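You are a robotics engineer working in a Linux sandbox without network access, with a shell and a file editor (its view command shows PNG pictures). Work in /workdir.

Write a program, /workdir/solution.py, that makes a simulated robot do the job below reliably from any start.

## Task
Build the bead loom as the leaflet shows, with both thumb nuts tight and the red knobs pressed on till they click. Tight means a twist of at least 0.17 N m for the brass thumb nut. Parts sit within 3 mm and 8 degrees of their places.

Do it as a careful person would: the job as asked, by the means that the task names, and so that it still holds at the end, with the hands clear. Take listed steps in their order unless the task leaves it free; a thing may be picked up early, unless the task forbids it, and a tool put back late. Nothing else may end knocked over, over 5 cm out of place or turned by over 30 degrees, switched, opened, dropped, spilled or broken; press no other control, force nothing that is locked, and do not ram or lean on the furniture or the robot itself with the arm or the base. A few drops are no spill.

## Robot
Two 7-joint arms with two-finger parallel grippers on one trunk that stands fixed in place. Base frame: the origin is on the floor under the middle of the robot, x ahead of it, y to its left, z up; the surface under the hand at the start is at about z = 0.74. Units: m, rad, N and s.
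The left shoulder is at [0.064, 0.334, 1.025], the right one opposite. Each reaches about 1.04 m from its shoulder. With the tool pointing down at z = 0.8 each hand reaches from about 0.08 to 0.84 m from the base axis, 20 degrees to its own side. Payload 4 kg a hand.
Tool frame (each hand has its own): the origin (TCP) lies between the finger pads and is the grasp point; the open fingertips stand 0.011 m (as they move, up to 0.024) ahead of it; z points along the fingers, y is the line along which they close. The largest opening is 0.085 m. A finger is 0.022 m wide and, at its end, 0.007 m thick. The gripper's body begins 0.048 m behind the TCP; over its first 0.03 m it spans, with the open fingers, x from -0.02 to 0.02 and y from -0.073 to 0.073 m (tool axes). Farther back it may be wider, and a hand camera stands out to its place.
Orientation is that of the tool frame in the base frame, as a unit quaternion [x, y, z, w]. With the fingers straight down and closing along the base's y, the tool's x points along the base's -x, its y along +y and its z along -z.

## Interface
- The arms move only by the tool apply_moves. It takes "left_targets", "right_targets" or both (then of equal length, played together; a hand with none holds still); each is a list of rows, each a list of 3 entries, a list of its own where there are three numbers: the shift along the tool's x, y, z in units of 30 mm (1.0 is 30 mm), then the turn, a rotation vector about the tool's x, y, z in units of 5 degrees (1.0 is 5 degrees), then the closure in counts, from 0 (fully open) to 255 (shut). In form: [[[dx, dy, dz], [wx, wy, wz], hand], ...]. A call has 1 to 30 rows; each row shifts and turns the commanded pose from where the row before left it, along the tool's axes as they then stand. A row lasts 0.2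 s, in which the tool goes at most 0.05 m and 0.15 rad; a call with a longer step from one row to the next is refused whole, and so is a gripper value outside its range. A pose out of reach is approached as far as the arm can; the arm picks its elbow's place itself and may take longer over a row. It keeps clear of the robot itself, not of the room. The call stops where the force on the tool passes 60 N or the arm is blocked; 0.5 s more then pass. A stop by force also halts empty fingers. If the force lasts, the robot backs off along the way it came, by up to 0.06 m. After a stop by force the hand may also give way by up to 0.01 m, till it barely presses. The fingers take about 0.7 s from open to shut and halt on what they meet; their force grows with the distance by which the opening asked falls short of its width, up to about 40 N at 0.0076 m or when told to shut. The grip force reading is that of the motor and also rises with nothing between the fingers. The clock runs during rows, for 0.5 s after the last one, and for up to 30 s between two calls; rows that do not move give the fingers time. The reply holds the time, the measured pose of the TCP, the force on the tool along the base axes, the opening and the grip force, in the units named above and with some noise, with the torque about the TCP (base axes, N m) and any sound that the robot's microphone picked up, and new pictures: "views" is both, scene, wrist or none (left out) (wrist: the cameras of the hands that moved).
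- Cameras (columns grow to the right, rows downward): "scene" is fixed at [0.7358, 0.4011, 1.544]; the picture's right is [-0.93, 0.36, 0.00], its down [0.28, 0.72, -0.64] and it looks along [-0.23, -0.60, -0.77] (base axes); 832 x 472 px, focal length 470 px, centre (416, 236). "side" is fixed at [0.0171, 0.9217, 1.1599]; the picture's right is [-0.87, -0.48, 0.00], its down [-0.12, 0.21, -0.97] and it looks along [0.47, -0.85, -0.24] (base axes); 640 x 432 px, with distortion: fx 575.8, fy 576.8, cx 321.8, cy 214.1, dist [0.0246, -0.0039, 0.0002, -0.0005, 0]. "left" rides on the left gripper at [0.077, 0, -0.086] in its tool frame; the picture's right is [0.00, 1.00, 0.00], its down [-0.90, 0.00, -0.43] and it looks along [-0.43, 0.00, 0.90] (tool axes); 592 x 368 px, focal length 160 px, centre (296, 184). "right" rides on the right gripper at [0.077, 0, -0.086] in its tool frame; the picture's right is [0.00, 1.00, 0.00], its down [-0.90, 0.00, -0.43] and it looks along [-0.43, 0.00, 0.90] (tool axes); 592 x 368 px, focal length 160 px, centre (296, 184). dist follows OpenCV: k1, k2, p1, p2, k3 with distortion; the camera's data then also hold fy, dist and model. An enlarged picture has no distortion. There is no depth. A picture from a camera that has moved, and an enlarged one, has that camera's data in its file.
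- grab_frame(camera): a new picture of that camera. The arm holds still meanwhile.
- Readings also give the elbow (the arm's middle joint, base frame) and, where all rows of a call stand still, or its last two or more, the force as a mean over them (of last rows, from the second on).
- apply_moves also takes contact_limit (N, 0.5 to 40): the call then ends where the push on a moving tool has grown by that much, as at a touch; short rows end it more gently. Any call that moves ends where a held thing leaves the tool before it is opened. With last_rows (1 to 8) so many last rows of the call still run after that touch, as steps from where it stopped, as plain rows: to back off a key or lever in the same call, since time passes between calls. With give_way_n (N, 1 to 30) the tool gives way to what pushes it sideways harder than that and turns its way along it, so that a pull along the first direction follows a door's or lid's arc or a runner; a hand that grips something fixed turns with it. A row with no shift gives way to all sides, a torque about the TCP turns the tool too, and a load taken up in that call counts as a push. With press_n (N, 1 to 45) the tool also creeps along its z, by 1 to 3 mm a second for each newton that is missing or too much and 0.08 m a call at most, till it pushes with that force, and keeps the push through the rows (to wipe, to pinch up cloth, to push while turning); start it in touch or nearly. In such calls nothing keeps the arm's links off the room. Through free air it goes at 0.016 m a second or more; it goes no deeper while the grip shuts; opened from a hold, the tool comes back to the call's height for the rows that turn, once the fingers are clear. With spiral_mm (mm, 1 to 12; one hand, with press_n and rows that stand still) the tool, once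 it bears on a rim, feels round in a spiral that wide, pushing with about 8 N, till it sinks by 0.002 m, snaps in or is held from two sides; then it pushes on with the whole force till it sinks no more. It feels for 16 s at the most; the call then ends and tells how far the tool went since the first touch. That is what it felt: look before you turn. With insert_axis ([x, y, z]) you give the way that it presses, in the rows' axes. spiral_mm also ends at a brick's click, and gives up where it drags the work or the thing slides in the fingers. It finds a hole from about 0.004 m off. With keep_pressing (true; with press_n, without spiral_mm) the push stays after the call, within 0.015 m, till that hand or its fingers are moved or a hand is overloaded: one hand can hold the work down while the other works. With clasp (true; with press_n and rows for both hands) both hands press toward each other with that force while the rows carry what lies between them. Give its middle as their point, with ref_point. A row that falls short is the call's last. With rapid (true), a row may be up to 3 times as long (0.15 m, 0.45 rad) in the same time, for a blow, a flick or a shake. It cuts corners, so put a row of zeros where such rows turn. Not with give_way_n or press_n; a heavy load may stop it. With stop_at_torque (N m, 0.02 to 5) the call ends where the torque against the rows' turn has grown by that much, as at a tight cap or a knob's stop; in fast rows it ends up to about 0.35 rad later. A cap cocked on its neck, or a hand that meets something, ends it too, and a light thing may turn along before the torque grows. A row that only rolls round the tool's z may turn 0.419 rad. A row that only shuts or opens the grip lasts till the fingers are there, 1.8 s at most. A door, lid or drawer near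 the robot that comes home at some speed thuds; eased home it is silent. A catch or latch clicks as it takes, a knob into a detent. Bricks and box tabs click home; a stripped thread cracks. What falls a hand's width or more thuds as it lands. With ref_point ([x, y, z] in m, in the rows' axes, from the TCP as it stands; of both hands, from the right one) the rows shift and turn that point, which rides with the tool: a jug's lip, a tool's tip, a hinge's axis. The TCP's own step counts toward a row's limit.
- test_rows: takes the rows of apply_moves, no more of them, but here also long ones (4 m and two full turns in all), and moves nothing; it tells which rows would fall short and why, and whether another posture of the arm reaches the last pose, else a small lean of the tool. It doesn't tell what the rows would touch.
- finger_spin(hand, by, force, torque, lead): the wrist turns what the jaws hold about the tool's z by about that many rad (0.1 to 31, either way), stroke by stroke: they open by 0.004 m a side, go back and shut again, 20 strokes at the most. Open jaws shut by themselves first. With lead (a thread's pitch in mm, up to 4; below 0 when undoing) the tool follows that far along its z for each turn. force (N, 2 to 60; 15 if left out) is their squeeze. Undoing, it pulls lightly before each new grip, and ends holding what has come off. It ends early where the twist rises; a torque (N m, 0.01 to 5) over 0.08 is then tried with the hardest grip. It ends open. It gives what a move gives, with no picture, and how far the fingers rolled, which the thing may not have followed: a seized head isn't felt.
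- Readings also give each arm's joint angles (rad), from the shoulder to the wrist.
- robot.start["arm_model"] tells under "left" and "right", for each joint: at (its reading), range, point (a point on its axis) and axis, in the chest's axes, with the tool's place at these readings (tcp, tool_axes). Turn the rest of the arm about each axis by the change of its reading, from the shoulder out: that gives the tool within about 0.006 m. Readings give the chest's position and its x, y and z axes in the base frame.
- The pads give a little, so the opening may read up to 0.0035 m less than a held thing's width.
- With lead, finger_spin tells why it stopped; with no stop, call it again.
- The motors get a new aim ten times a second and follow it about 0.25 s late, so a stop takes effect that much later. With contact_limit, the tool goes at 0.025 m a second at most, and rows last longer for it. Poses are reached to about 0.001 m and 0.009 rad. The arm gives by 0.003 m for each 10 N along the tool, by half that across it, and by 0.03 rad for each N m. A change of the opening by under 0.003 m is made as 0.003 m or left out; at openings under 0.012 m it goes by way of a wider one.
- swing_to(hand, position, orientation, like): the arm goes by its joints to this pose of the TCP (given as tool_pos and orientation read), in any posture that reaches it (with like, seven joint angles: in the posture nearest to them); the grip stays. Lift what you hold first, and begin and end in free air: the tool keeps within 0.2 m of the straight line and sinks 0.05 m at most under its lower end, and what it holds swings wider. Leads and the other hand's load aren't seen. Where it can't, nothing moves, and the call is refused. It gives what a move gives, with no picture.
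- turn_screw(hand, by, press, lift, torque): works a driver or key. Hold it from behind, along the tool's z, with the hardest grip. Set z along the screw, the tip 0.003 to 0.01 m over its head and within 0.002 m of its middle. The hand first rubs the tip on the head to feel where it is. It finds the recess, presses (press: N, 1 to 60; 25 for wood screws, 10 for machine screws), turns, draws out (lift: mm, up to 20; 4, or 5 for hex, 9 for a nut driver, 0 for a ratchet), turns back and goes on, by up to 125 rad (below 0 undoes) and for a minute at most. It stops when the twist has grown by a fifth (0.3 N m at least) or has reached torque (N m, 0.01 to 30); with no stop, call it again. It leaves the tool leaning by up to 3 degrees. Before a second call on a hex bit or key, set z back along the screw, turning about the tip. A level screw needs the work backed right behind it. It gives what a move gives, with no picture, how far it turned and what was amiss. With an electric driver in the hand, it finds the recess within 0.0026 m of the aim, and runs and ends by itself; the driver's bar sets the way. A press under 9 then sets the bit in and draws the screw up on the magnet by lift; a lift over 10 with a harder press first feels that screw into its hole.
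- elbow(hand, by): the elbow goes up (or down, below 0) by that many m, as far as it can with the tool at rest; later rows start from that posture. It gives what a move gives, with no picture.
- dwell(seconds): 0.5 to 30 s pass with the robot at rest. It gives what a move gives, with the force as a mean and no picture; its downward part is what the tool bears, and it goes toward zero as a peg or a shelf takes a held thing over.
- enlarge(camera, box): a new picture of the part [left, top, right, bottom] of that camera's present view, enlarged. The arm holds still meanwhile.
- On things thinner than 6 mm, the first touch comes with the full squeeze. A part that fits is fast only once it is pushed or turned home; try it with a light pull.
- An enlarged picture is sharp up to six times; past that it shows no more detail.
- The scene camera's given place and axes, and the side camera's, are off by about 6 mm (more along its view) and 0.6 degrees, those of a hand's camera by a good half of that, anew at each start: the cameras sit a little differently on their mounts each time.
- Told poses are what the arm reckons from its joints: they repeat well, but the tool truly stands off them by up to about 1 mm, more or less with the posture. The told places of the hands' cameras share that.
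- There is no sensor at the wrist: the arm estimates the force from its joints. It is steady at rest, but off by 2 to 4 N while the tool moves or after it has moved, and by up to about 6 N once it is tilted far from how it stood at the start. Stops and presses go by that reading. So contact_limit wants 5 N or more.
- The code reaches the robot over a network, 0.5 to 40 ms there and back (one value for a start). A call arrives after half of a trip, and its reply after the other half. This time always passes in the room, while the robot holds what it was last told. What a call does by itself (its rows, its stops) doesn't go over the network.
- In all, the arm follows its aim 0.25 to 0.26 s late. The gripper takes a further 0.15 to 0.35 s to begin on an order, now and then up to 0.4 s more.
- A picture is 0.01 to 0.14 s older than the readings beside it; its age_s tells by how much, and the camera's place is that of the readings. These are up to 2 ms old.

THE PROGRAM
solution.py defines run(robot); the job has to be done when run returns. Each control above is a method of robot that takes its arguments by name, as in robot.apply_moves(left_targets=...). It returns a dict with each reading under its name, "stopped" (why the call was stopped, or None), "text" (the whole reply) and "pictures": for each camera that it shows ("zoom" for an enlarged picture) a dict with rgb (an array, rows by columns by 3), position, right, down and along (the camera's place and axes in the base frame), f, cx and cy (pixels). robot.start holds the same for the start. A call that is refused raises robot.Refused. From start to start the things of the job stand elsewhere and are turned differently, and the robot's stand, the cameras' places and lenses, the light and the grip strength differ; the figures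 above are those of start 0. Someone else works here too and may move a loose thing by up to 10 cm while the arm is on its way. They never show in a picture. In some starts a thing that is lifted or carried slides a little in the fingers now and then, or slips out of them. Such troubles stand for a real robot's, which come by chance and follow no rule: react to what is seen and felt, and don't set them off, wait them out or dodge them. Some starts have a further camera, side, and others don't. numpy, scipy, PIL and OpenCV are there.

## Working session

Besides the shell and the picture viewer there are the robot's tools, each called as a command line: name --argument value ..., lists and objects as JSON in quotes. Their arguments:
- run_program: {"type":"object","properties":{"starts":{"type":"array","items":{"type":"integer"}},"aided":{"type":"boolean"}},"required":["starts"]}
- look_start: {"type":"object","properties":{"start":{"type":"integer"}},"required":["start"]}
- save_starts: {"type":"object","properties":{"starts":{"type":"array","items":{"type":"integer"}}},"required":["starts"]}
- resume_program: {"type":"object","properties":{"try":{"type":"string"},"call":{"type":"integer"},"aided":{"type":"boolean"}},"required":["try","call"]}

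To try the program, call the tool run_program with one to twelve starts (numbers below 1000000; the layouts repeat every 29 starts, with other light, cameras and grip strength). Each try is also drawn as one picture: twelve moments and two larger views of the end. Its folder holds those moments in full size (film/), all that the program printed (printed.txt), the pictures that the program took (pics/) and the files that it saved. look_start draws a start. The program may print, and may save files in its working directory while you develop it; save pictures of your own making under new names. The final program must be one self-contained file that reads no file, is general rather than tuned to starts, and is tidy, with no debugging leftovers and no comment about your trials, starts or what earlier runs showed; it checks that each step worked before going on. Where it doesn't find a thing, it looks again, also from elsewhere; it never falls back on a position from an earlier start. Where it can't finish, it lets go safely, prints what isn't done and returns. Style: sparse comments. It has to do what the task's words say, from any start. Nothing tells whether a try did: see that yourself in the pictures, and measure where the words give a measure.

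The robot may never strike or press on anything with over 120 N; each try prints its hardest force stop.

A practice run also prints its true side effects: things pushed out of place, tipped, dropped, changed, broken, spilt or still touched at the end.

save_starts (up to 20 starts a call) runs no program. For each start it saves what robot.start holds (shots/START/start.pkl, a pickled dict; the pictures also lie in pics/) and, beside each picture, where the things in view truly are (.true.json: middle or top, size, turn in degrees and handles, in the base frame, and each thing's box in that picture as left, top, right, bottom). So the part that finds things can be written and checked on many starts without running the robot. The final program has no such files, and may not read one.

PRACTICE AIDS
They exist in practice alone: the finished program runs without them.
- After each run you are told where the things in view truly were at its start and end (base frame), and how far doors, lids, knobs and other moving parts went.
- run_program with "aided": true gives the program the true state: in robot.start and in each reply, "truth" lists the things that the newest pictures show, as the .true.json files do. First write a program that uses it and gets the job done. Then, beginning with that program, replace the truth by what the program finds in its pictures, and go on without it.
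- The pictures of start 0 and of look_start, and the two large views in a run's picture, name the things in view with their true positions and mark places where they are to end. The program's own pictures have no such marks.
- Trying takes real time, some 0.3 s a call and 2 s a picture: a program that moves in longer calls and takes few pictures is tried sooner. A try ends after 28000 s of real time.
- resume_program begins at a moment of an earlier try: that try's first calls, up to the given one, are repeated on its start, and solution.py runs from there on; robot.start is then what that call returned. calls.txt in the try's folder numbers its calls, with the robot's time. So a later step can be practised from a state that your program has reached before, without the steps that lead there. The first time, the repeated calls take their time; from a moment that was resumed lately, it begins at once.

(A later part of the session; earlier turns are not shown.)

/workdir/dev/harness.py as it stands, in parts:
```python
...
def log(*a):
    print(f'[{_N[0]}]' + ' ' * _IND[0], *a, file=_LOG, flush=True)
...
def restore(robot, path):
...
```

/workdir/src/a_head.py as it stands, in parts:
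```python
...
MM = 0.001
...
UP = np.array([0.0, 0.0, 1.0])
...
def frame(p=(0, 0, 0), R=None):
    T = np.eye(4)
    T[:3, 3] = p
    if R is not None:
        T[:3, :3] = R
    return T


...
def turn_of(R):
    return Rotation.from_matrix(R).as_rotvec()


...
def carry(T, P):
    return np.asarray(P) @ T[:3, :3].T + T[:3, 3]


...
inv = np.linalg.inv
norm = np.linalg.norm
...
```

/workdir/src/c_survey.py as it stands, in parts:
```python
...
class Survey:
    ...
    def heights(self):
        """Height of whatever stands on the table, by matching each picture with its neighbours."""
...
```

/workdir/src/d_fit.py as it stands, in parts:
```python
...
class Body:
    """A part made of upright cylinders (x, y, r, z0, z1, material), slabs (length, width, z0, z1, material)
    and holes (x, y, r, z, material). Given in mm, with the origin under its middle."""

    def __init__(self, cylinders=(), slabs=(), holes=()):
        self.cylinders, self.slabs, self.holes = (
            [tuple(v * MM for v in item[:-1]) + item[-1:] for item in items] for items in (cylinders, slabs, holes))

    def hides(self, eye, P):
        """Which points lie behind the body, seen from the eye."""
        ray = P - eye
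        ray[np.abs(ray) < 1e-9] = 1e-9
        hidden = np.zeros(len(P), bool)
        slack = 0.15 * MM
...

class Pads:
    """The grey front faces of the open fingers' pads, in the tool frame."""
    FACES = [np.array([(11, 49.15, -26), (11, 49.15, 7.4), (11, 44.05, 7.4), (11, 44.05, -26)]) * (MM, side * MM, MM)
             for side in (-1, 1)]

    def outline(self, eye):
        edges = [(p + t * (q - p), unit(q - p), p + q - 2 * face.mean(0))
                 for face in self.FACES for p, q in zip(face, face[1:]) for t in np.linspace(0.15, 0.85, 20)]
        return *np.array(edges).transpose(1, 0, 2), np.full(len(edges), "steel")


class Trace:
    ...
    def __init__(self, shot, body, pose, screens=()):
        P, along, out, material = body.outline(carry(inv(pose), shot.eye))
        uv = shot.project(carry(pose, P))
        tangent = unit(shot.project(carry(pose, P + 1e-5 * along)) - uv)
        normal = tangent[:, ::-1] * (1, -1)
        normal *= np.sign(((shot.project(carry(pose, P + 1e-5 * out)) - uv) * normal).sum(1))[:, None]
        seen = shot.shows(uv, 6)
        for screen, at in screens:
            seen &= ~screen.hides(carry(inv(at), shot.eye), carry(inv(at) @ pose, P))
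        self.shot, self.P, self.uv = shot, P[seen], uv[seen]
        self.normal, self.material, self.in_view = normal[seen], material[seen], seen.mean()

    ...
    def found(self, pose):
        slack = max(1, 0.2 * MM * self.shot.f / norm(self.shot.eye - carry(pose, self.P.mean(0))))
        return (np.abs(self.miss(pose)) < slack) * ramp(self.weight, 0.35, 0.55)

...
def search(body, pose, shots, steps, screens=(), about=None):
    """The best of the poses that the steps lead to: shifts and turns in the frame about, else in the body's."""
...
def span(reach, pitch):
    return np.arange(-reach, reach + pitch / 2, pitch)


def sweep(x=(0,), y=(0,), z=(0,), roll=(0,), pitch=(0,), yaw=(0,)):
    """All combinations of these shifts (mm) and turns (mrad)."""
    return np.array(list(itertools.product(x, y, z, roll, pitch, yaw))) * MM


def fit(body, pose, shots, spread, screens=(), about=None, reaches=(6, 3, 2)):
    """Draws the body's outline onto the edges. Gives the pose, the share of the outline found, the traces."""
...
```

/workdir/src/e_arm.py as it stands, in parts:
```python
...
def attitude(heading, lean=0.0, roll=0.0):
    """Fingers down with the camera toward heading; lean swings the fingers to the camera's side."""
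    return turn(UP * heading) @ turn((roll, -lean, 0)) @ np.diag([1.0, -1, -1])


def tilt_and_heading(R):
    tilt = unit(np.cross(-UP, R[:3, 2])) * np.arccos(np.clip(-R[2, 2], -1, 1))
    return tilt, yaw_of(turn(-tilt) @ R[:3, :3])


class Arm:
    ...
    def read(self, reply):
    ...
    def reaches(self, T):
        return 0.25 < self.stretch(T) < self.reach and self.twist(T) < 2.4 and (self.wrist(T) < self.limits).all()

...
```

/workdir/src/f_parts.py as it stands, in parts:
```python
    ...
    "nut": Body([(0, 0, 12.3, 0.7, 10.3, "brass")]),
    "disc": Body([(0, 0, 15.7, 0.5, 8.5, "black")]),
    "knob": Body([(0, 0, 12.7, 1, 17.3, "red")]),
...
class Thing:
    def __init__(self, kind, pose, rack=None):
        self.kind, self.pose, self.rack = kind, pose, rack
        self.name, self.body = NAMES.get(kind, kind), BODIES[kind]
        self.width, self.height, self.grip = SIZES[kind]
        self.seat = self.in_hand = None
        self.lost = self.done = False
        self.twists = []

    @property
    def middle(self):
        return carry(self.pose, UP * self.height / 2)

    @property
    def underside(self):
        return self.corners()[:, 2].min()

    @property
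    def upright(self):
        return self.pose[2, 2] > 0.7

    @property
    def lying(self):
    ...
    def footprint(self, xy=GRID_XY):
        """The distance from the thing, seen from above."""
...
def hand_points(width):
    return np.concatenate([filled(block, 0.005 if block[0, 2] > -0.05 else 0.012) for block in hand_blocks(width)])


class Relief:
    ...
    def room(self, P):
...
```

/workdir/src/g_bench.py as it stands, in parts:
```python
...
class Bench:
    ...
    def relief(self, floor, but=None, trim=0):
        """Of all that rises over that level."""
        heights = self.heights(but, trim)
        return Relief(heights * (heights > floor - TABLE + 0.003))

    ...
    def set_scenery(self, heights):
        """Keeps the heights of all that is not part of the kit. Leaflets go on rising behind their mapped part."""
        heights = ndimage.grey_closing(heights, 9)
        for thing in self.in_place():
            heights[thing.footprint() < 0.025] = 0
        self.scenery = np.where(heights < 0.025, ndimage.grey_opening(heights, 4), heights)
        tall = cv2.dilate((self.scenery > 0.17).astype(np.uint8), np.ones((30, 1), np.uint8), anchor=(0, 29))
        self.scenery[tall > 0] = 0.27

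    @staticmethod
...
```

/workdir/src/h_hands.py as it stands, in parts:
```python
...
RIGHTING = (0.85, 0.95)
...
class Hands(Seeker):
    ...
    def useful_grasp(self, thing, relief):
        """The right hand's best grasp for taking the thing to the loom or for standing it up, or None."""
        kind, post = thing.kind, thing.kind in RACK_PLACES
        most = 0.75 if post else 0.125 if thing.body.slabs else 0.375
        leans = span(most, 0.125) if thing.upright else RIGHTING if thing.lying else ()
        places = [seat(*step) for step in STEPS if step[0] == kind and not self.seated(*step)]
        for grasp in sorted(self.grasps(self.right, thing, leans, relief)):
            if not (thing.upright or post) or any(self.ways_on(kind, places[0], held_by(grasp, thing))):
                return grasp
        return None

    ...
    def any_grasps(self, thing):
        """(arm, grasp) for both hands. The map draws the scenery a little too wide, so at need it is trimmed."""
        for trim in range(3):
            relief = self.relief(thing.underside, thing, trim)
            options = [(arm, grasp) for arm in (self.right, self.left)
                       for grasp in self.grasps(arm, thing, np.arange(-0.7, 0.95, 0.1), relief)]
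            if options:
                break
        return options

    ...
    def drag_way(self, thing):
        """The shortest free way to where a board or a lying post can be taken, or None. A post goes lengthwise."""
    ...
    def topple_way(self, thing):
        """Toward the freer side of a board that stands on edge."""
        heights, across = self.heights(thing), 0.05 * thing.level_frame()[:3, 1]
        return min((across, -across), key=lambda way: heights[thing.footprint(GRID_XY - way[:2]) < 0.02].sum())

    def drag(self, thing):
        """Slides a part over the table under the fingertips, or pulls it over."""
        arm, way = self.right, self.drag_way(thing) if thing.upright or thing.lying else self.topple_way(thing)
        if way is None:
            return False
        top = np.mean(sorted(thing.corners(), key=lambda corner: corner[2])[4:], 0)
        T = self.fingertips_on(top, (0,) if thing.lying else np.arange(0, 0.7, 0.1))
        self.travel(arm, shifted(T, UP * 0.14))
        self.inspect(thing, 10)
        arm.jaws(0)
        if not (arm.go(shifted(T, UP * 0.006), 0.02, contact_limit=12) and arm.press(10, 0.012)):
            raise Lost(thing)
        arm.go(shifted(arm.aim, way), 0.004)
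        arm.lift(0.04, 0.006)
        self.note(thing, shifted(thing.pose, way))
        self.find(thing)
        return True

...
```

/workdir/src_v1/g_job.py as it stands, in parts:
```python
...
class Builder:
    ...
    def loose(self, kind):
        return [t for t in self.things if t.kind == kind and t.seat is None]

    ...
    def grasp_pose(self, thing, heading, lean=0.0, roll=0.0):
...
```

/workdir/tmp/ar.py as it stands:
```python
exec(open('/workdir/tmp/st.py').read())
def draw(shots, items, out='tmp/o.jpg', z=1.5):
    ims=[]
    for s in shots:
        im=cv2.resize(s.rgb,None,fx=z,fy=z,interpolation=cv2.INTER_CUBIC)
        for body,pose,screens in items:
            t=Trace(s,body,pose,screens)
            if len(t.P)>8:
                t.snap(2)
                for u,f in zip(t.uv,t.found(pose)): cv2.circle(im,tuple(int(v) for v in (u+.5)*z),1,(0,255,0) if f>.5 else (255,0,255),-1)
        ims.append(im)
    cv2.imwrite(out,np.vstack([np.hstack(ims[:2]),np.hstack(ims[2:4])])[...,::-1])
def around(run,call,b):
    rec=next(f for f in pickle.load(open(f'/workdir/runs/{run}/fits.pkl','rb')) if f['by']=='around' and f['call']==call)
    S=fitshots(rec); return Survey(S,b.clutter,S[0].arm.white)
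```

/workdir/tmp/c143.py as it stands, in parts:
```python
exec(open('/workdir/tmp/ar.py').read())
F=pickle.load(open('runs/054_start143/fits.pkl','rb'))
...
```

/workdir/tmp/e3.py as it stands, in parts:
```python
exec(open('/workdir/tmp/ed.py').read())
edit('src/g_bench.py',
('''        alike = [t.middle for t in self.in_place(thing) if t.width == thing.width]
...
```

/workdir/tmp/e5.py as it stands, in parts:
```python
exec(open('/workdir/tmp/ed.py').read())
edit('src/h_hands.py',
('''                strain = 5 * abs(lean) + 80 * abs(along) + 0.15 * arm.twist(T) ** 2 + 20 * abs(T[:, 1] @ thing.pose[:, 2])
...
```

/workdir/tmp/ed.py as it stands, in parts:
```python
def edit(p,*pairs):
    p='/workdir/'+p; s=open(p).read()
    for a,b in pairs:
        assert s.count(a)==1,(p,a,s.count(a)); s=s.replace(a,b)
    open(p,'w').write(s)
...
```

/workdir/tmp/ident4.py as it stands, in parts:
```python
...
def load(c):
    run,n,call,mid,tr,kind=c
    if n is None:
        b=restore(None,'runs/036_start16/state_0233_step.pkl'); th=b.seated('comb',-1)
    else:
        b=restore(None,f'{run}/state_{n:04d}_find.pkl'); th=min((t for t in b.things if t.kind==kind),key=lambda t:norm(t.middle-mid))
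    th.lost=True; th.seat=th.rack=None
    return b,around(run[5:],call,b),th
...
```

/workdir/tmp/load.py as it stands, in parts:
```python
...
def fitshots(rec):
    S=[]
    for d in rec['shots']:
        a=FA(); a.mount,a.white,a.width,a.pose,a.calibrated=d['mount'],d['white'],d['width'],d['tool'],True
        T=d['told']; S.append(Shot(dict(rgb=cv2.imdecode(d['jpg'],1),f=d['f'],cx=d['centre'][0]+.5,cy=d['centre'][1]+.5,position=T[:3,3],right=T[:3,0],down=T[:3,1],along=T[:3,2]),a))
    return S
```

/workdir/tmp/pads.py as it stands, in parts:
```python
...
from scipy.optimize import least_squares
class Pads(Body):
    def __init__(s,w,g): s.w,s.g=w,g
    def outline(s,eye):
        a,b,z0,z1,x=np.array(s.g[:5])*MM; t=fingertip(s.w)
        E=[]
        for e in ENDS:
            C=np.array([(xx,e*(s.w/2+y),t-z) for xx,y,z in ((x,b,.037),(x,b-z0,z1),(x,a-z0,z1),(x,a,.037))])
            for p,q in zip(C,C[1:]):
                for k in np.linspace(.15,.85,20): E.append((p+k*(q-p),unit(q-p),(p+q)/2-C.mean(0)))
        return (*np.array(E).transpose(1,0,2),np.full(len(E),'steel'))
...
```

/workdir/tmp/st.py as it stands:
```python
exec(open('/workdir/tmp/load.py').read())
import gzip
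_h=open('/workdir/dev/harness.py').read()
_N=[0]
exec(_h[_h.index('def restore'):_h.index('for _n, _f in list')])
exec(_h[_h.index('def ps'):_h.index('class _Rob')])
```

View /workdir/tmp/o.jpg

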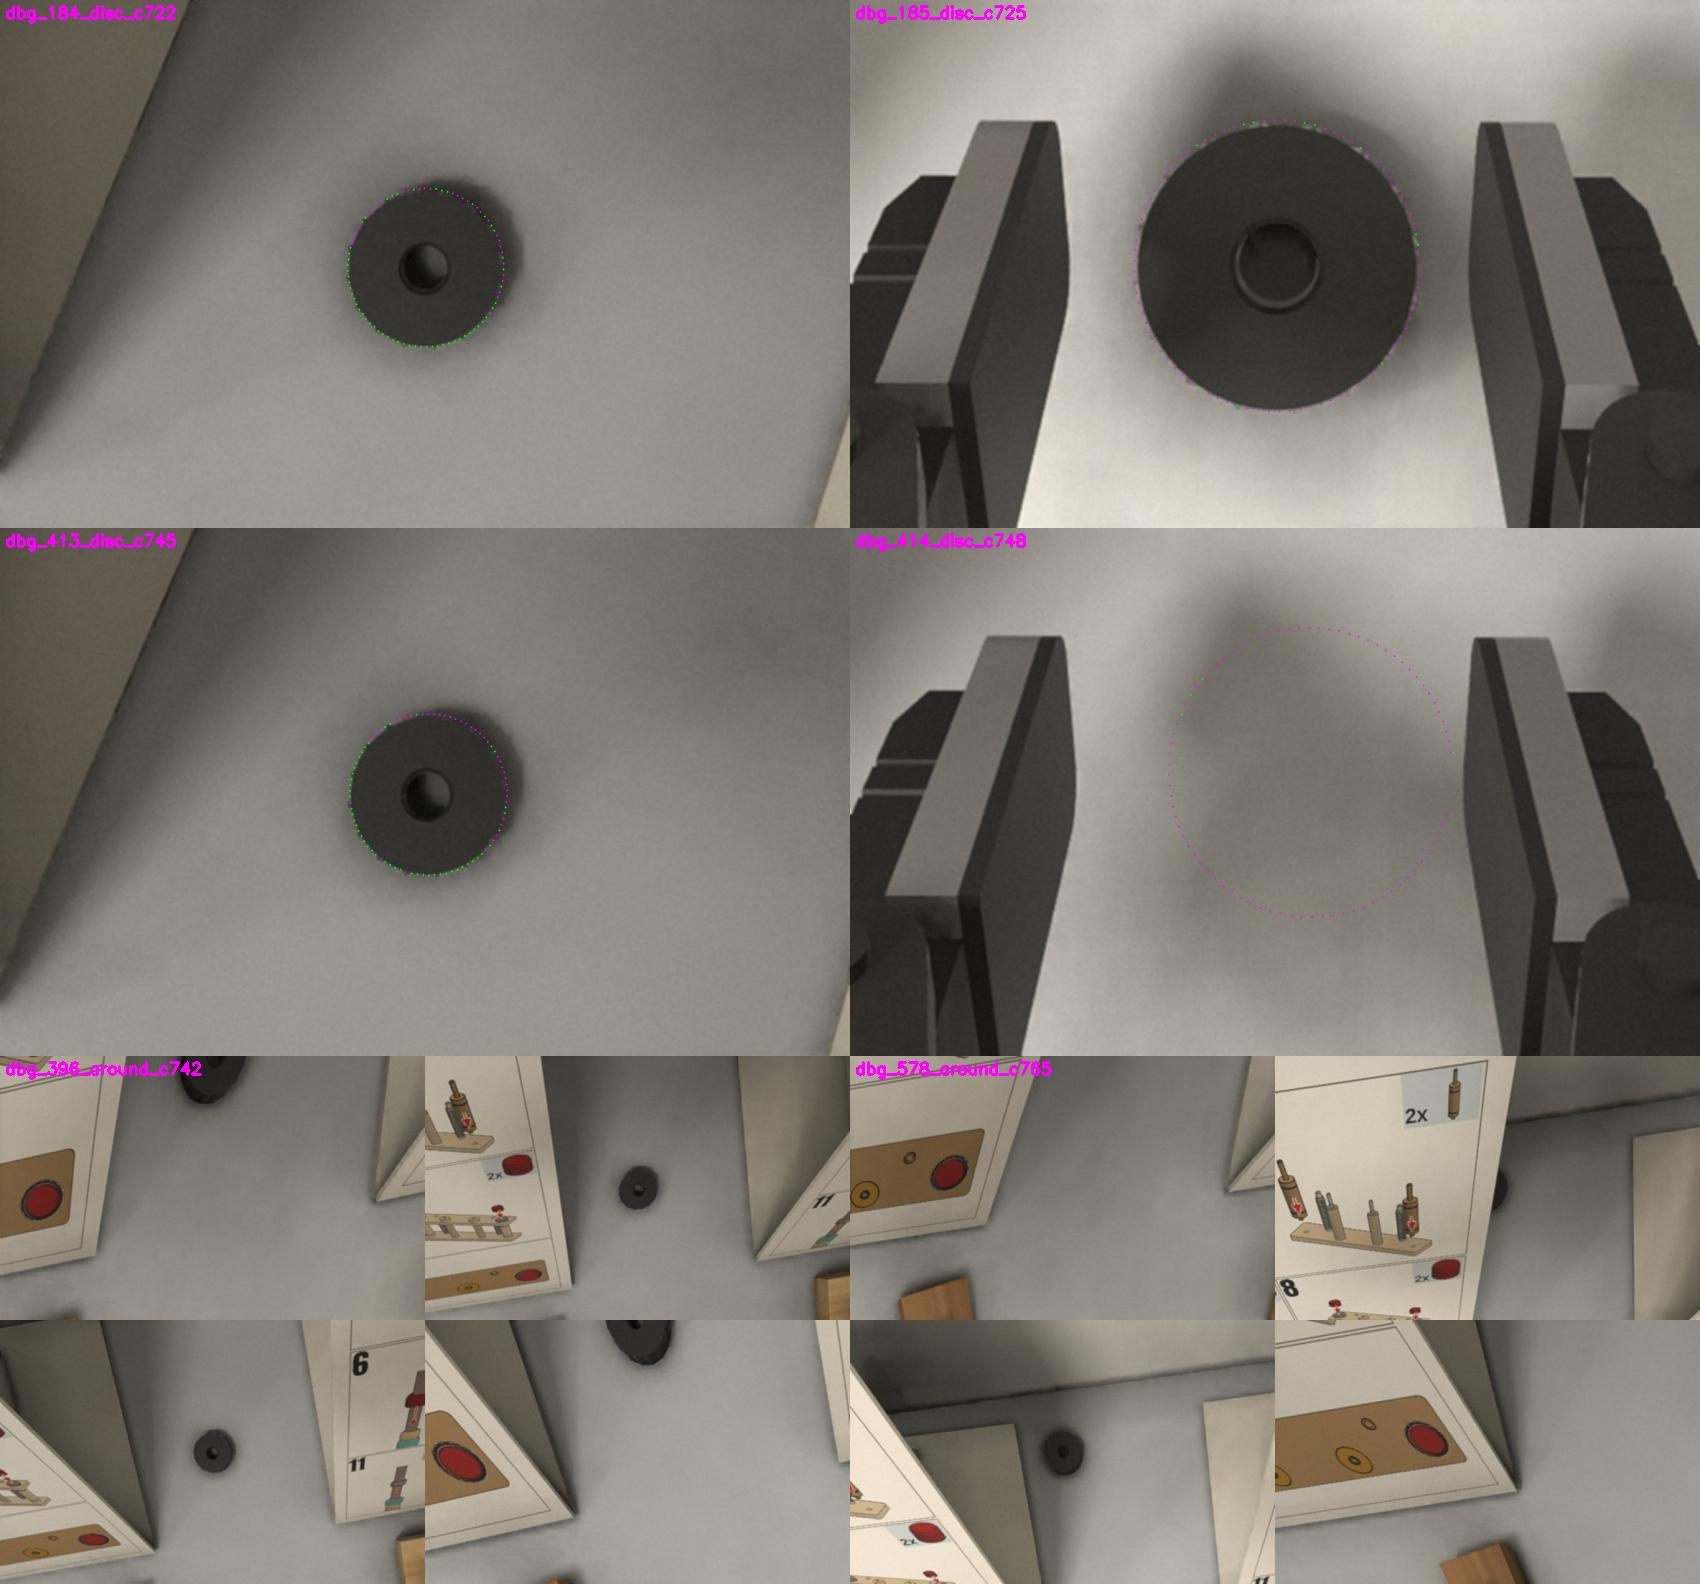

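```bash
cd /workdir; cat src/c_survey.py; cat tmp/d63.py; python3 - <<'E'
import glob,re,collections,numpy as np
D=collections.defaultdict(list)
for f in sorted(glob.glob('/workdir/runs/04[3-9]*/log.txt')+glob.glob('/workdir/runs/05*/log.txt')):
    L=open(f).read().split('\n')
    for a,b in zip(L,L[1:]):
        m=re.search(r'inspect (\w+)\[.*\] (\d+)$',a); q=re.search(r'share (\S+)',b)
        if m and q: D[m[1],m[2]].append(float(q[1]))
for k in sorted(D): print(k,len(D[k]),sorted(D[k])[:22],np.median(D[k]))
E
```

```text
def ramp(v, zero, one):
    return np.clip((v - zero) / (one - zero), 0, 1)


def likeness(rgb, white, material):
    """0 to 1: how much a colour looks like the material, given the table's colour."""
    c = np.log((rgb + 4) / (white + 4))
    warm, yellow, light = c[..., 0] - c[..., 1], c[..., 1] - c[..., 2], c[..., 0]
    tint = np.hypot(warm, yellow)
    if material == "table":
        return ramp(tint, 0.13, 0.07) * ramp(light, -0.6, -0.35)
    if material == "black":
        return ramp(tint, 0.22, 0.12) * ramp(light, -0.35, -0.65)
    if material == "steel":
        return ramp(tint, 0.2, 0.1)
    if material == "red":
        return ramp(warm - yellow, 0.15, 0.4)
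    brass = ramp(yellow - warm, 0.2, 0.36)
    if material == "brass":
        return np.maximum(brass, ramp(light + 0.5 * yellow, 0.05, 0.15) * ramp(warm, 0.06, 0.03))
    wood = ramp(yellow, 0.08, 0.18) * ramp(warm - yellow, 0.15, 0.03) * ramp(warm, -0.02, 0.04) * (1 - brass)
    if material == "wood":
        return wood
    dark = ramp(warm - 0.2 * light, 0.22, 0.3)
    return wood * (dark if material == "oak" else 1 - dark)


# ---------------------------------------------------------------- the table from above

CELL = 2.5 * MM
CORNER = np.array([0.15, -0.9])
GRID = (380, 520)
GRID_MAP = np.array([[0, CELL, CORNER[0]], [CELL, 0, CORNER[1]], [0, 0, 1]])
GRID_XY = CORNER + CELL * np.stack(np.indices(GRID), -1)


def cell(P):
    ij = np.clip(np.rint((np.asarray(P)[..., :2] - CORNER) / CELL), 0, np.array(GRID) - 1).astype(int)
    return ij[..., 0], ij[..., 1]


def box_distance(xy, centre, yaw, length, width):
    local = (xy - centre[:2]) @ turn(UP * yaw)[:2, :2]
    out = np.abs(local) - (length / 2, width / 2)
    return norm(np.maximum(out, 0), axis=-1) + np.minimum(out.max(-1), 0)


def table_colour(shot):
    spots = np.concatenate([GRID_XY[70:240:4, 60:420:4], np.full((43, 90, 1), TABLE)], -1)
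    uv = shot.project(spots.reshape(-1, 3))
    uv = uv[shot.shows(uv)]
    return np.median(shot.colours(uv), 0) if len(uv) > 200 else shot.arm.white


def backdrop(shot, white):
    """The table's colour as it varies over the picture."""
    weight = (likeness(shot.smooth, white, "table") * shot.clear)[..., None]
    mean = cv2.blur(np.dstack([shot.smooth * weight, weight]), (int(0.3 * shot.f),) * 2)
    return (mean[..., :3] + 0.02 * white) / (mean[..., 3:] + 0.02)


def peaks(score, least, apart, most):
    score, found = score.copy(), []
    while score.max() > least and len(found) < most:
        at = np.unravel_index(score.argmax(), score.shape)
        found.append((float(score[at]), at))
        score[norm(GRID_XY - GRID_XY[at], axis=-1) < apart] = -9
    return found


def layer(share, counts):
    return (255 * np.dstack([share * counts, counts])).astype(np.uint8)


class Survey:
    """Pictures of the table, merged on a grid. What lies in the cluttered cells counts less."""

    def __init__(self, shots, clutter, white=None):
        self.shots, self.interest = shots, 1 - np.float32(0.6) * clutter
        self.whites = [table_colour(s) if white is None else white for s in shots]
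        self.kept = {}

    def layers(self, material):
        """For each picture: how much each pixel looks like the material, and whether it counts."""
        def counts(shot):
            glare = ramp(shot.smooth.min(2), 215, 240) if material == "brass" else 0
            return shot.clear * (1 - 0.9 * glare)

        if material not in self.kept:
            self.kept[material] = [layer(likeness(s.smooth, backdrop(s, white), material), counts(s))
                                   for s, white in zip(self.shots, self.whites)]
        return self.kept[material]

    def mark_strays(self, things):
        """Adds the material "stray": whatever is neither the table nor one of these things."""
        self.kept["stray"] = []
        for shot, table in zip(self.shots, self.layers("table")):
            usual, clear = table[..., 0] / 255, shot.clear
            tone = np.log((shot.smooth[..., 0] + 4) / (shot.smooth[..., 2] + 4))
            for thing in things:
                cover = shot.cover(thing.corners()) > 0
                if thing.body.slabs and cover.any():
                    usual[cover] = ramp(np.abs(tone[cover] - np.median(tone[cover])), 0.16, 0.06)
                else:
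                    clear = clear * ~cover
            self.kept["stray"].append(layer(1 - usual, clear))

    def mosaic(self, material, height):
        total = np.zeros(GRID + (2,))
        for shot, shares in zip(self.shots, self.layers(material)):
            seen = cv2.warpPerspective(shares, shot.level_map(TABLE + height) @ GRID_MAP, GRID[::-1],
                                       flags=cv2.INTER_LINEAR | cv2.WARP_INVERSE_MAP)
            drop = shot.eye[2] - TABLE - height
            away = GRID_XY - shot.eye[:2]
            ahead = away @ shot.pose[:2, 2] - drop * shot.pose[2, 2] > 0.02
            total += seen * (ahead / (1 + (away ** 2).sum(-1) / drop ** 2) ** 3)[..., None]
        return (total[..., 0] / (total[..., 1] + 0.5)).astype(np.float32)

    def match(self, inside, around, distance):
        core, rim = (np.float32(mask / mask.sum()) for mask in (distance < -MM, np.abs(distance - 9 * MM) < 3 * MM))
        return (self.interest * cv2.filter2D(inside, -1, core, borderType=cv2.BORDER_CONSTANT)
                * cv2.filter2D(around, -1, rim))

    def rounds(self, material, radius, height, floor=0.0, bare=1.0):
        """Round things: (score, pose), best first. bare is the weight given to bare table about them."""
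        patch = CELL * (np.stack(np.indices((31, 31)), -1) - 15)
        inside = self.mosaic(material, floor + 0.7 * height)
        around = (1 - bare + bare * self.mosaic("table", 0.5 * height)) * (1 - inside)
        score = self.match(inside, around, norm(patch, axis=-1) - radius)
        return [(s, flat(*GRID_XY[at], TABLE + floor)) for s, at in peaks(score, 0.15, 0.02, 14)]

    def bars(self, material, length, width, height, least=0.35):
        """Oblong things: (score, pose), best first."""
        inside = self.mosaic(material, height)
        half = int((length / 2 + 0.02) / CELL)
        patch = CELL * (np.stack(np.indices((2 * half + 1,) * 2), -1) - half)
        best, yaws = np.zeros(GRID), np.zeros(GRID)
        for yaw in np.arange(0, np.pi, 0.009 / length):
            score = self.match(inside, 1 - inside, box_distance(patch, np.zeros(2), yaw, length, width))
            yaws[score > best], best = yaw, np.maximum(best, score)
        return [(s, flat(*GRID_XY[at], TABLE, yaws[at])) for s, at in peaks(best, least, 0.3 * length, 8)]

    def refine(self, thing, screens=(), askew=False):
        """(merit, pose): the thing's rough pose made exact, and how well the nearest pictures bear it out."""
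        def trial(first):
            pose = thing.pose
            for steps in [first] + stages[1:]:
                pose = search(thing.body, pose, shots, steps, screens, pose @ inv(thing.pose) @ about)
            pose, _, traces = fit(thing.body, pose, shots, spread, screens, about, reaches)
            if not traces:
                return 0.0, pose
            colour = np.concatenate([t.fitting(t.shot.colours(t.uv - 2.5 * t.normal)) for t in traces]).mean()
            return firmness(pose, traces) * min(1, sum(t.in_view for t in traces) / 2.4) * min(1, 0.4 + colour), pose

        shots, about = sorted(self.shots, key=lambda shot: norm(shot.eye - thing.middle))[:4], thing.level_frame()
        if thing.length > 0.05:
            lifts, dips = (np.arange(-8, 13, 4), span(27, 9) / thing.length) if askew else ((0,), (0,))
            stages = [sweep(y=span(10, 1), z=lifts, pitch=dips, yaw=span(14, 2) / thing.length), sweep(span(30, 1))]
        elif thing.height > 0.05 and askew:
            about, stages = thing.pose, [sweep(z=(0, 3, 6), roll=span(300, 20), pitch=span(300, 20))]
        else:
            stages = [sweep(span(8, 1), span(8, 1), (0, 3, 6) if askew else (0,))]
        if askew and thing.body.slabs:
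            stages.append(sweep(y=span(4, 1), z=span(6, 2), roll=span(360, 40)))
        spread, reaches = (ASKEW, (5, 3, 2)) if askew else ((5, 5, 0.5, 0.3, 0.3, 30), (3, 2))
        strips = np.array_split(stages[0], 4 if thing.lying and thing.length > 0.05 else 1)
        return max(map(trial, strips), key=lambda t: t[0])

    def heights(self):
        """Height of whatever stands on the table, by matching each picture with its neighbours."""
        top = min(s.eye[2] for s in self.shots)
        levels = top - 1 / np.linspace(1 / (top - TABLE + 0.02), 1 / (top - TABLE - 0.22), 80)
        grey = [np.log(s.smooth.mean(2) + 30) for s in self.shots]
        detail = [g - cv2.GaussianBlur(g, (0, 0), 3) for g in grey]
        clear = [cv2.erode(s.clear, np.ones((13, 13), np.uint8)) for s in self.shots]
        detail = [d * c for d, c in zip(detail, clear)]
        clouds = []
        for i, shot in enumerate(self.shots):
            power = cv2.blur(detail[i] ** 2, (9, 9))
            on_table = shot.on_level(np.stack(np.indices(power.shape)[::-1], -1), TABLE)[..., 0] > 0.3
            at = np.nonzero((power > 0.012 ** 2) & (np.abs(detail[i]) > 0.015) & on_table)
            agree = []
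            for z in levels:
                both = []
                for j in range(max(0, i - 2), min(len(self.shots), i + 3)):
                    if j != i:
                        other = cv2.warpPerspective(
                            detail[j], self.shots[j].level_map(z) @ inv(shot.level_map(z)), tuple(shot.size),
                            flags=cv2.INTER_LINEAR | cv2.WARP_INVERSE_MAP)
                        both.append(2 * cv2.blur(other * detail[i], (9, 9))[at]
                                    / (power[at] + cv2.blur(other ** 2, (9, 9))[at]))
                agree.append(np.sort(both, 0)[-2:].mean(0))
            agree = np.array(agree)
            best = agree.argmax(0)
            rival = np.where(np.abs(np.arange(len(levels))[:, None] - best) > 5, agree, -1).max(0)
            sure = (agree.max(0) > 0.72) & (agree.max(0) > rival + 0.1)
            clouds.append(shot.on_level(np.stack(at[::-1], -1)[sure], levels[best[sure]]))
        heights = np.zeros(GRID, np.float32)
        trees = [cKDTree(cloud) for cloud in clouds]
        for cloud in clouds:
            cloud = cloud[cloud[:, 2] > TABLE + 0.008]
            support = sum(np.minimum(t.query_ball_point(cloud, 0.008, return_length=True), 3) for t in trees)
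            cloud = cloud[support >= 8]
            np.maximum.at(heights, cell(cloud), cloud[:, 2] - TABLE)
        return heights


exec(open('/workdir/tmp/st.py').read())
b=restore(None,'/workdir/runs/043_start63/state_0905_take_in.pkl')
t=b.loose('disc')[0]; t.lost=False
print(t.middle, b.right.reach, b.right.limits, b.right.shoulder)
i,j=cell(t.middle)
H=b.heights(t)
print((H[i-4:i+30:1,j-16:j+17:4]*1000).round(0))
print(len(b.any_grasps(t)))
for lean in np.arange(0,1,.1):
    n=0;m=0
    for h in HEADINGS:
        T=grasp_pose(t,h,lean)
        r=b.right.reaches(T) and b.right.reaches(shifted(T,UP*.025))
        n+=r
        m+= r and b.relief(t.underside,t,2).room(carry(T,hand_points(t.width+.007)))>0 if abs(wrap(h))<.5 else 0
    print(lean,n,m)
t0=time.time(); print(b.drag_way(t), time.time()-t0)
print(ps(b.fingertips_on(t.middle+UP*.0045,np.arange(0,.7,.1))))
('comb', '10') 15 [0.4, 0.45, 0.5, 0.52, 0.56, 0.6, 0.6, 0.61, 0.62, 0.64, 0.64, 0.66, 0.66, 0.69, 0.7] 0.61
('comb', '3') 91 [0.4, 0.47, 0.51, 0.53, 0.53, 0.54, 0.55, 0.55, 0.57, 0.58, 0.59, 0.63, 0.64, 0.65, 0.65, 0.66, 0.66, 0.66, 0.66, 0.66, 0.7, 0.7] 0.77
('disc', '10') 85 [0.54, 0.56, 0.56, 0.57, 0.58, 0.58, 0.59, 0.61, 0.62, 0.64, 0.66, 0.68, 0.69, 0.71, 0.71, 0.74, 0.75, 0.78, 0.79, 0.8, 0.81, 0.82] 0.87
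('disc', '3') 84 [0.06, 0.16, 0.41, 0.47, 0.49, 0.5, 0.69, 0.72, 0.73, 0.74, 0.74, 0.74, 0.75, 0.75, 0.75, 0.76, 0.76, 0.76, 0.77, 0.77, 0.77, 0.77] 0.81
('knob', '10') 80 [0.61, 0.64, 0.65, 0.7, 0.71, 0.73, 0.77, 0.77, 0.77, 0.78, 0.78, 0.78, 0.78, 0.78, 0.78, 0.79, 0.79, 0.79, 0.79, 0.8, 0.8, 0.8] 0.84
('knob', '3') 71 [0.68, 0.69, 0.69, 0.7, 0.71, 0.72, 0.72, 0.72, 0.73, 0.73, 0.74, 0.74, 0.74, 0.74, 0.75, 0.75, 0.75, 0.75, 0.75, 0.76, 0.76, 0.76] 0.77
('nut', '10') 90 [0.41, 0.45, 0.48, 0.49, 0.5, 0.55, 0.56, 0.56, 0.57, 0.58, 0.59, 0.59, 0.6, 0.6, 0.61, 0.61, 0.62, 0.63, 0.65, 0.65, 0.66, 0.67] 0.71
('nut', '3') 90 [0.0, 0.0, 0.01, 0.07, 0.07, 0.56, 0.7, 0.71, 0.76, 0.76, 0.79, 0.81, 0.81, 0.82, 0.83, 0.83, 0.83, 0.83, 0.85, 0.85, 0.85, 0.86] 0.88
('plain', '10') 51 [0.7, 1.0, 1.0, 1.0, 1.0, 1.0, 1.0, 1.0, 1.0, 1.0, 1.0, 1.0, 1.0, 1.0, 1.0, 1.0, 1.0, 1.0, 1.0, 1.0, 1.0, 1.0] 1.0
('plain', '3') 48 [0.1, 0.11, 0.45, 0.92, 0.93, 0.94, 0.95, 0.95, 0.95, 0.96, 0.96, 0.96, 0.96, 0.96, 0.96, 0.97, 0.97, 0.97, 0.97, 0.97, 0.97, 0.97] 0.98
('rack', '10') 232 [0.66, 0.74, 0.78, 0.81, 0.81, 0.81, 0.81, 0.84, 0.84, 0.85, 0.85, 0.85, 0.86, 0.86, 0.87, 0.87, 0.88, 0.88, 0.89, 0.89, 0.89, 0.9] 0.99
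('roller', '10') 10 [0.7, 0.71, 0.75, 0.79, 0.81, 0.84, 0.84, 0.86, 0.87, 0.88] 0.825
('roller', '3') 86 [0.58, 0.63, 0.64, 0.66, 0.72, 0.72, 0.72, 0.73, 0.76, 0.76, 0.77, 0.77, 0.78, 0.79, 0.79, 0.79, 0.79, 0.79, 0.79, 0.8, 0.8, 0.8] 0.84
('spacer', '10') 10 [0.84, 0.86, 0.87, 0.87, 0.89, 0.89, 0.9, 0.9, 0.94, 0.94] 0.89
('spacer', '3') 88 [0.62, 0.63, 0.66, 0.66, 0.68, 0.7, 0.71, 0.72, 0.73, 0.73, 0.73, 0.73, 0.74, 0.74, 0.74, 0.75, 0.75, 0.75, 0.75, 0.76, 0.76, 0.77] 0.83
```

```bash
cd /workdir; cat > tmp/d154.py <<'E'
exec(open('/workdir/tmp/st.py').read())
ims=[]
for run,st,kind in (('054_start154','0765_take_in','disc'),('054_start144','1215_take_in','knob')):
    b=restore(None,f'/workdir/runs/{run}/state_{st}.pkl')
    t=max(b.loose(kind),key=lambda t:t.middle[0]); print(t.middle,b.right.reach,b.right.hand_length)
    H=b.heights(t)
    im=cv2.applyColorMap((np.sqrt(H/0.27).clip(0,1)*255).astype(np.uint8),cv2.COLORMAP_JET); im[H==0]=255
    im[t.footprint()<0]=0
    ims.append(cv2.resize(im[100:370][::-1,::-1],None,fx=2.5,fy=2.5,interpolation=0))
    for trim in (0,2,4):
      rel=b.relief(t.underside,t,trim)
      print(trim,[(round(l,1),sum(b.right.reaches(T) and rel.room(carry(T,hand_points(t.width+.007)))>0 for T in (grasp_pose(t,h,l) for h in span(1.2,.087)))) for l in np.arange(.5,1.4,.1)])
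cv2.imwrite('tmp/o.jpg',np.vstack(ims))
for s in (154%29,144%29):
    for t in json.load(open(glob.glob(f'/workdir/shots/{s}/pics/*scene.true.json')[0])):
        if 'leaf' in str(t).lower() or 'table' in str(t).lower() or 'bench' in str(t).lower(): print(s,t)
E
python3 tmp/d154.py
```

```text
[ 0.948 -0.45   0.744] 0.7192228127574576 0.30950016155084636
0 [(np.float64(0.5), np.int64(0)), (np.float64(0.6), np.int64(0)), (np.float64(0.7), np.int64(0)), (np.float64(0.8), np.int64(0)), (np.float64(0.9), np.int64(0)), (np.float64(1.0), np.int64(0)), (np.float64(1.1), np.int64(0)), (np.float64(1.2), np.int64(0)), (np.float64(1.3), np.int64(0))]
2 [(np.float64(0.5), np.int64(0)), (np.float64(0.6), np.int64(0)), (np.float64(0.7), np.int64(0)), (np.float64(0.8), np.int64(0)), (np.float64(0.9), np.int64(0)), (np.float64(1.0), np.int64(0)), (np.float64(1.1), np.int64(0)), (np.float64(1.2), np.int64(1)), (np.float64(1.3), np.int64(0))]
4 [(np.float64(0.5), np.int64(0)), (np.float64(0.6), np.int64(0)), (np.float64(0.7), np.int64(0)), (np.float64(0.8), np.int64(1)), (np.float64(0.9), np.int64(2)), (np.float64(1.0), np.int64(2)), (np.float64(1.1), np.int64(1)), (np.float64(1.2), np.int64(1)), (np.float64(1.3), np.int64(1))]
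[ 0.909 -0.406  0.75 ] 0.7192749345060139 0.30950014539576554
0 [(np.float64(0.5), np.int64(0)), (np.float64(0.6), np.int64(0)), (np.float64(0.7), np.int64(0)), (np.float64(0.8), np.int64(0)), (np.float64(0.9), np.int64(0)), (np.float64(1.0), np.int64(0)), (np.float64(1.1), np.int64(0)), (np.float64(1.2), np.int64(0)), (np.float64(1.3), np.int64(0))]
2 [(np.float64(0.5), np.int64(0)), (np.float64(0.6), np.int64(0)), (np.float64(0.7), np.int64(0)), (np.float64(0.8), np.int64(0)), (np.float64(0.9), np.int64(0)), (np.float64(1.0), np.int64(0)), (np.float64(1.1), np.int64(0)), (np.float64(1.2), np.int64(1)), (np.float64(1.3), np.int64(1))]
4 [(np.float64(0.5), np.int64(0)), (np.float64(0.6), np.int64(0)), (np.float64(0.7), np.int64(0)), (np.float64(0.8), np.int64(2)), (np.float64(0.9), np.int64(5)), (np.float64(1.0), np.int64(6)), (np.float64(1.1), np.int64(5)), (np.float64(1.2), np.int64(4)), (np.float64(1.3), np.int64(2))]
```

View /workdir/tmp/o.jpg

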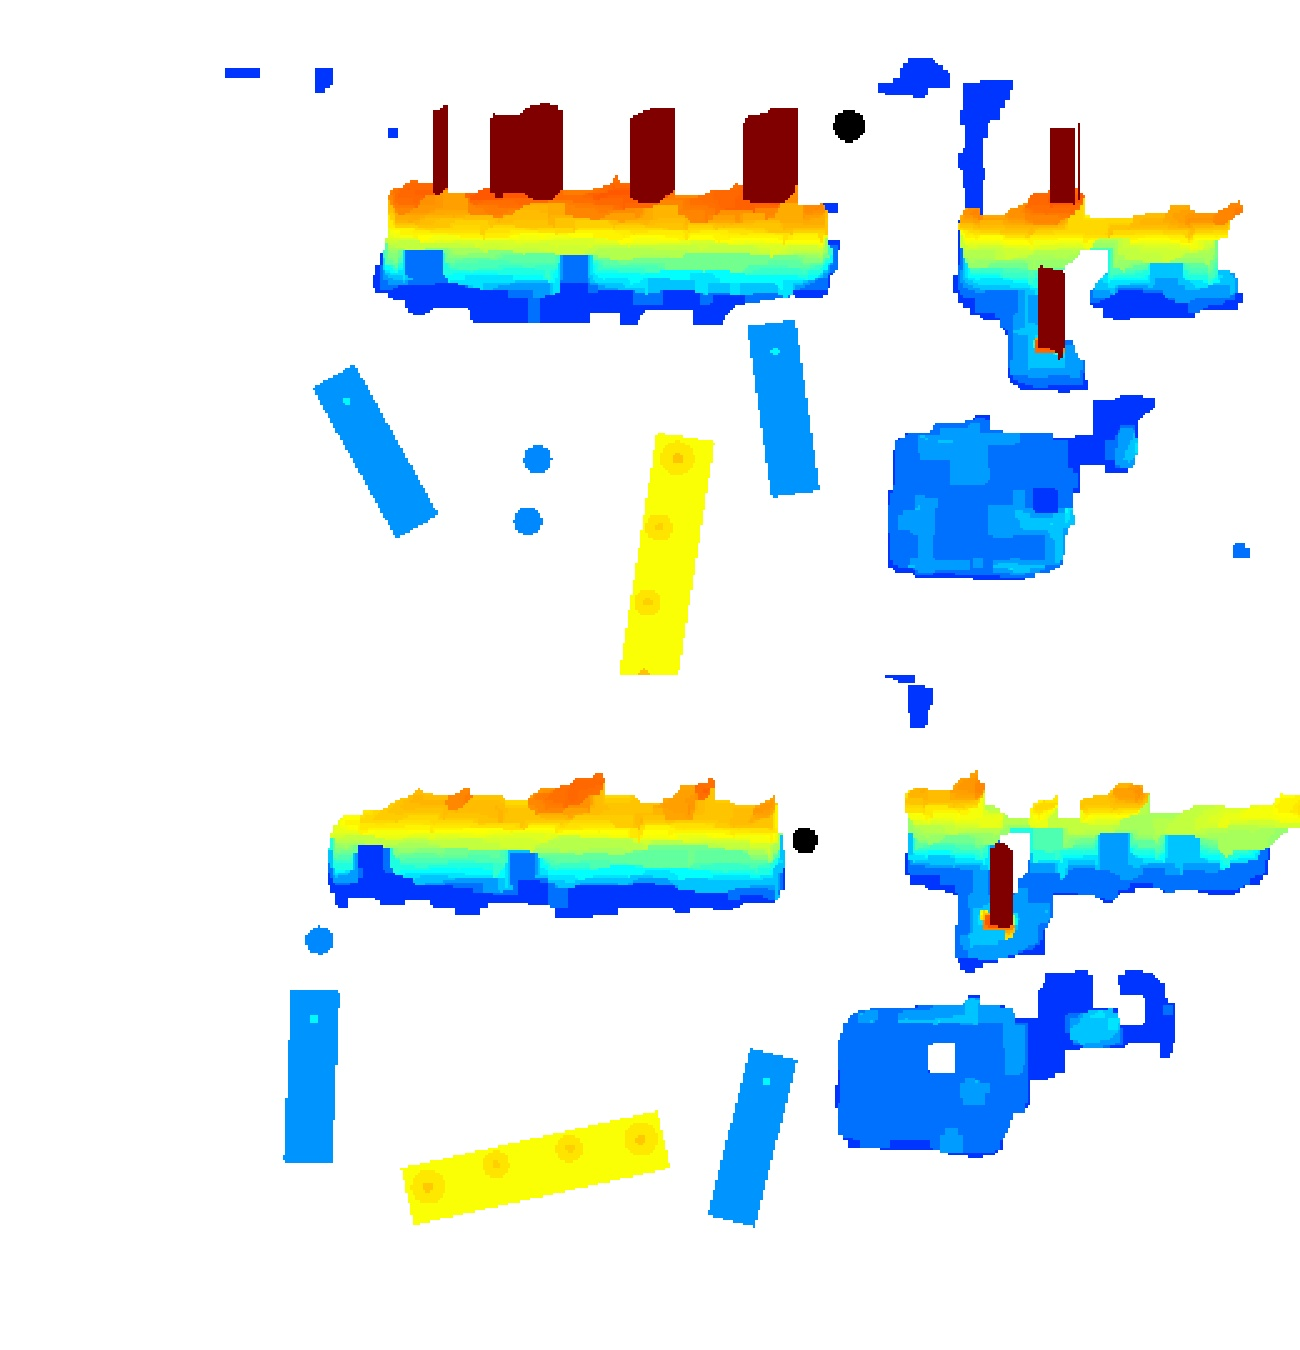

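```bash
cd /workdir; cat tmp/ed.py; cat > tmp/e1.py <<'E'
import sys; sys.path.append('/workdir/tmp')
from ed import *
edit('src/d_fit.py',
('''Given in mm, with the origin under its middle."""

    def __init__(self, cylinders=(), slabs=(), holes=()):
''','''Given in mm, with the origin under its middle. Its true outline may stray
    by rough."""

    def __init__(self, cylinders=(), slabs=(), holes=(), rough=0.2):
        self.rough = rough * MM
'''),
('''self.shot, self.P, self.uv = shot, P[seen], uv[seen]''','''self.shot, self.P, self.uv, self.rough = shot, P[seen], uv[seen], body.rough'''),
('''max(1, 0.2 * MM * self.shot.f''','''max(1, self.rough * self.shot.f'''),
('''class Pads:''','''class Pads(Body):'''))
edit('src/f_parts.py',
('''8.5, "black")]),''','''8.5, "black")], rough=0.5),'''),
('''    @property
    def length(self):''','''    @property
    def on_edge(self):
        return self.body.slabs and not self.upright

    @property
    def length(self):'''))
edit('src/h_hands.py',
('''RIGHTING if thing.lying else ()''','''() if thing.on_edge else RIGHTING'''),
('''self.drag_way(thing) if thing.upright or thing.lying else self.topple_way(thing)''','''self.topple_way(thing) if thing.on_edge else self.drag_way(thing)'''),
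('''for trim in range(3):''','''for trim in (0, 1, 2, 4):'''))
edit('src/g_bench.py',
('''        tall = cv2.dilate((self.scenery > 0.17).astype(np.uint8), np.ones((30, 1), np.uint8), anchor=(0, 29))
        self.scenery[tall > 0] = 0.27
''','''        slope = ndimage.binary_opening(self.scenery > 0.1, np.ones((1, 16))) & (self.scenery < 0.13)
        for back, height in enumerate(np.linspace(0.1, 0.27, 40)):
            self.scenery = np.maximum(self.scenery, np.roll(slope, back, 0) * np.float32(height))
'''))
E
python3 tmp/e1.py; cat tmp/hm.py; ls runs/054_start154/pics | head -5
```

```text
def edit(p,*pairs):
    p='/workdir/'+p; s=open(p).read()
    for a,b in pairs:
        assert s.count(a)==1,(p,a,s.count(a)); s=s.replace(a,b)
    open(p,'w').write(s)
def between(p,a,b,new):
    p='/workdir/'+p; s=open(p).read(); i=s.index(a); j=s.index(b,i+1) if b else len(s)
    open(p,'w').write(s[:i]+new+s[j:])
exec(open('tmp/st.py').read())
ims=[]
for r in sys.argv[1:]:
    b=restore(None,f'runs/{r}/state_*_prepare.pkl' if 'state' not in r else 'runs/'+r)
    h=b.heights(); im=cv2.applyColorMap((np.sqrt(h/.27)*255).clip(0,255).astype(np.uint8),cv2.COLORMAP_JET)[...,::-1].copy(); im[h==0]=200; im[(h==0)&b.bare]=255
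    ims.append(im[40:320,::-1][::-1])
    print(r,[(t.kind,(t.middle[:2]*1000).round().astype(int).tolist()) for t in b.things if t.kind in COLOURS])
tile(ims,'tmp/a.png',min(2,len(ims)),900)
000_left.json
000_left.png
000_right.json
000_right.png
000_scene.json
```

```bash
cd /workdir; cat > tmp/held5.py <<'E'
exec(open('/workdir/tmp/ar.py').read())
out=[]
for run in sorted(glob.glob('runs/054*')+glob.glob('runs/051*')+glob.glob('runs/046*'))[int(sys.argv[1])::2]:
    F=[f for f in pickle.load(open(run+'/fits.pkl','rb')) if f['by']=='trial' and len(f['shots'])==1]
    first={}
    for f in F: first.setdefault(f['call'],f)
    states=sorted(glob.glob(run+'/state_*_fetch.pkl')); cur=None
    for call,f in first.items():
        st=[s for s in states if int(s.split('state_')[1][:4])<=call][-1]
        if st!=cur: cur=st; thing=restore(None,st).right.load
        shots=fitshots(f); tool=shots[0].tool
        pose,most=tool@thing.in_hand,min((thing.height-thing.grip)/MM-2,30)
        pads=frame(carry(tool,UP*.014),attitude(tilt_and_heading(tool)[1]))
        def trial(steps,spread):
            start=search(thing.body,pose,shots,steps,about=pads)
            found,share,tr=fit(thing.body,start,shots,spread,about=pads)
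            d=inv(pads)@found@inv(pose)@pads
            return share-min(40*norm((found-pose)[:2,3]),.15),found,share,np.append(d[:3,3],turn_of(d[:3,:3])[1])*1000,sum(len(t.P) for t in tr)
        T=[trial(sweep(y=span(1.5,.3),z=np.arange(-3,most,.3)),(.02,1,1,3,.2,10)),trial(sweep(span(4,.3),span(1.5,.3)),(1,1,.2,3,1,10))]
        W=[trial(sweep(span(8,.8),z=z+span(4,1),pitch=span(200,20)),(3,1,3,3,30,10)) for z in np.arange(-4,most,8)]
        n=max(T,key=lambda t:t[0]); w=max(W,key=lambda t:t[2])
        out.append((run[5:],call,thing.kind,n[0],n[3],n[4],w[2],w[3],w[4],T[0][0],T[0][3]))
        thing.in_hand=inv(tool)@(w[1] if w[2]-.15>n[0] else n[1])
pickle.dump(out,open(f'tmp/held5_{sys.argv[1]}.pkl','wb'))
E
export OMP_NUM_THREADS=1; time (python3 tmp/held5.py 0 & python3 tmp/held5.py 1; wait); python3 - <<'E'
import pickle,numpy as np,collections
np.set_printoptions(suppress=True,precision=1,linewidth=200)
O=sum((pickle.load(open(f'/workdir/tmp/held5_{i}.pkl','rb')) for i in (0,1)),[])
for k in 'spacer comb roller plain nut disc knob'.split():
    m=np.array([(o[3],o[6]-o[3]) for o in O if o[2]==k]); print(k,len(m),np.percentile(m[:,0],(0,2,10,50)).round(2).tolist(),np.percentile(m[:,1],(50,90,98,100)).round(2).tolist())
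for o in O:
    if o[6]-o[3]>.11 or o[3]<.56 or abs(o[4][2])>6 or o[4][2]<-2: print(o[0],o[1],o[2],'%.2f'%o[3],o[4],o[5],'| %.2f'%o[6],o[7],o[8])
E
```

```text
Traceback (most recent call last):
  File "/workdir/tmp/held5.py", line 4, in <module>
    F=[f for f in pickle.load(open(run+'/fits.pkl','rb')) if f['by']=='trial' and len(f['shots'])==1]
                              ~~~~^^^^^^^^^^^^^^^^^^^^^^
FileNotFoundError: [Errno 2] No such file or directory: 'runs/046_start116/fits.pkl'
Traceback (most recent call last):
  File "/workdir/tmp/held5.py", line 4, in <module>
    F=[f for f in pickle.load(open(run+'/fits.pkl','rb')) if f['by']=='trial' and len(f['shots'])==1]
                              ~~~~^^^^^^^^^^^^^^^^^^^^^^
FileNotFoundError: [Errno 2] No such file or directory: 'runs/046_start117/fits.pkl'

real	0m0.420s
user	0m0.650s
sys	0m0.086s
Traceback (most recent call last):
  File "<stdin>", line 3, in <module>
  File "<stdin>", line 3, in <genexpr>
FileNotFoundError: [Errno 2] No such file or directory: '/workdir/tmp/held5_0.pkl'
```

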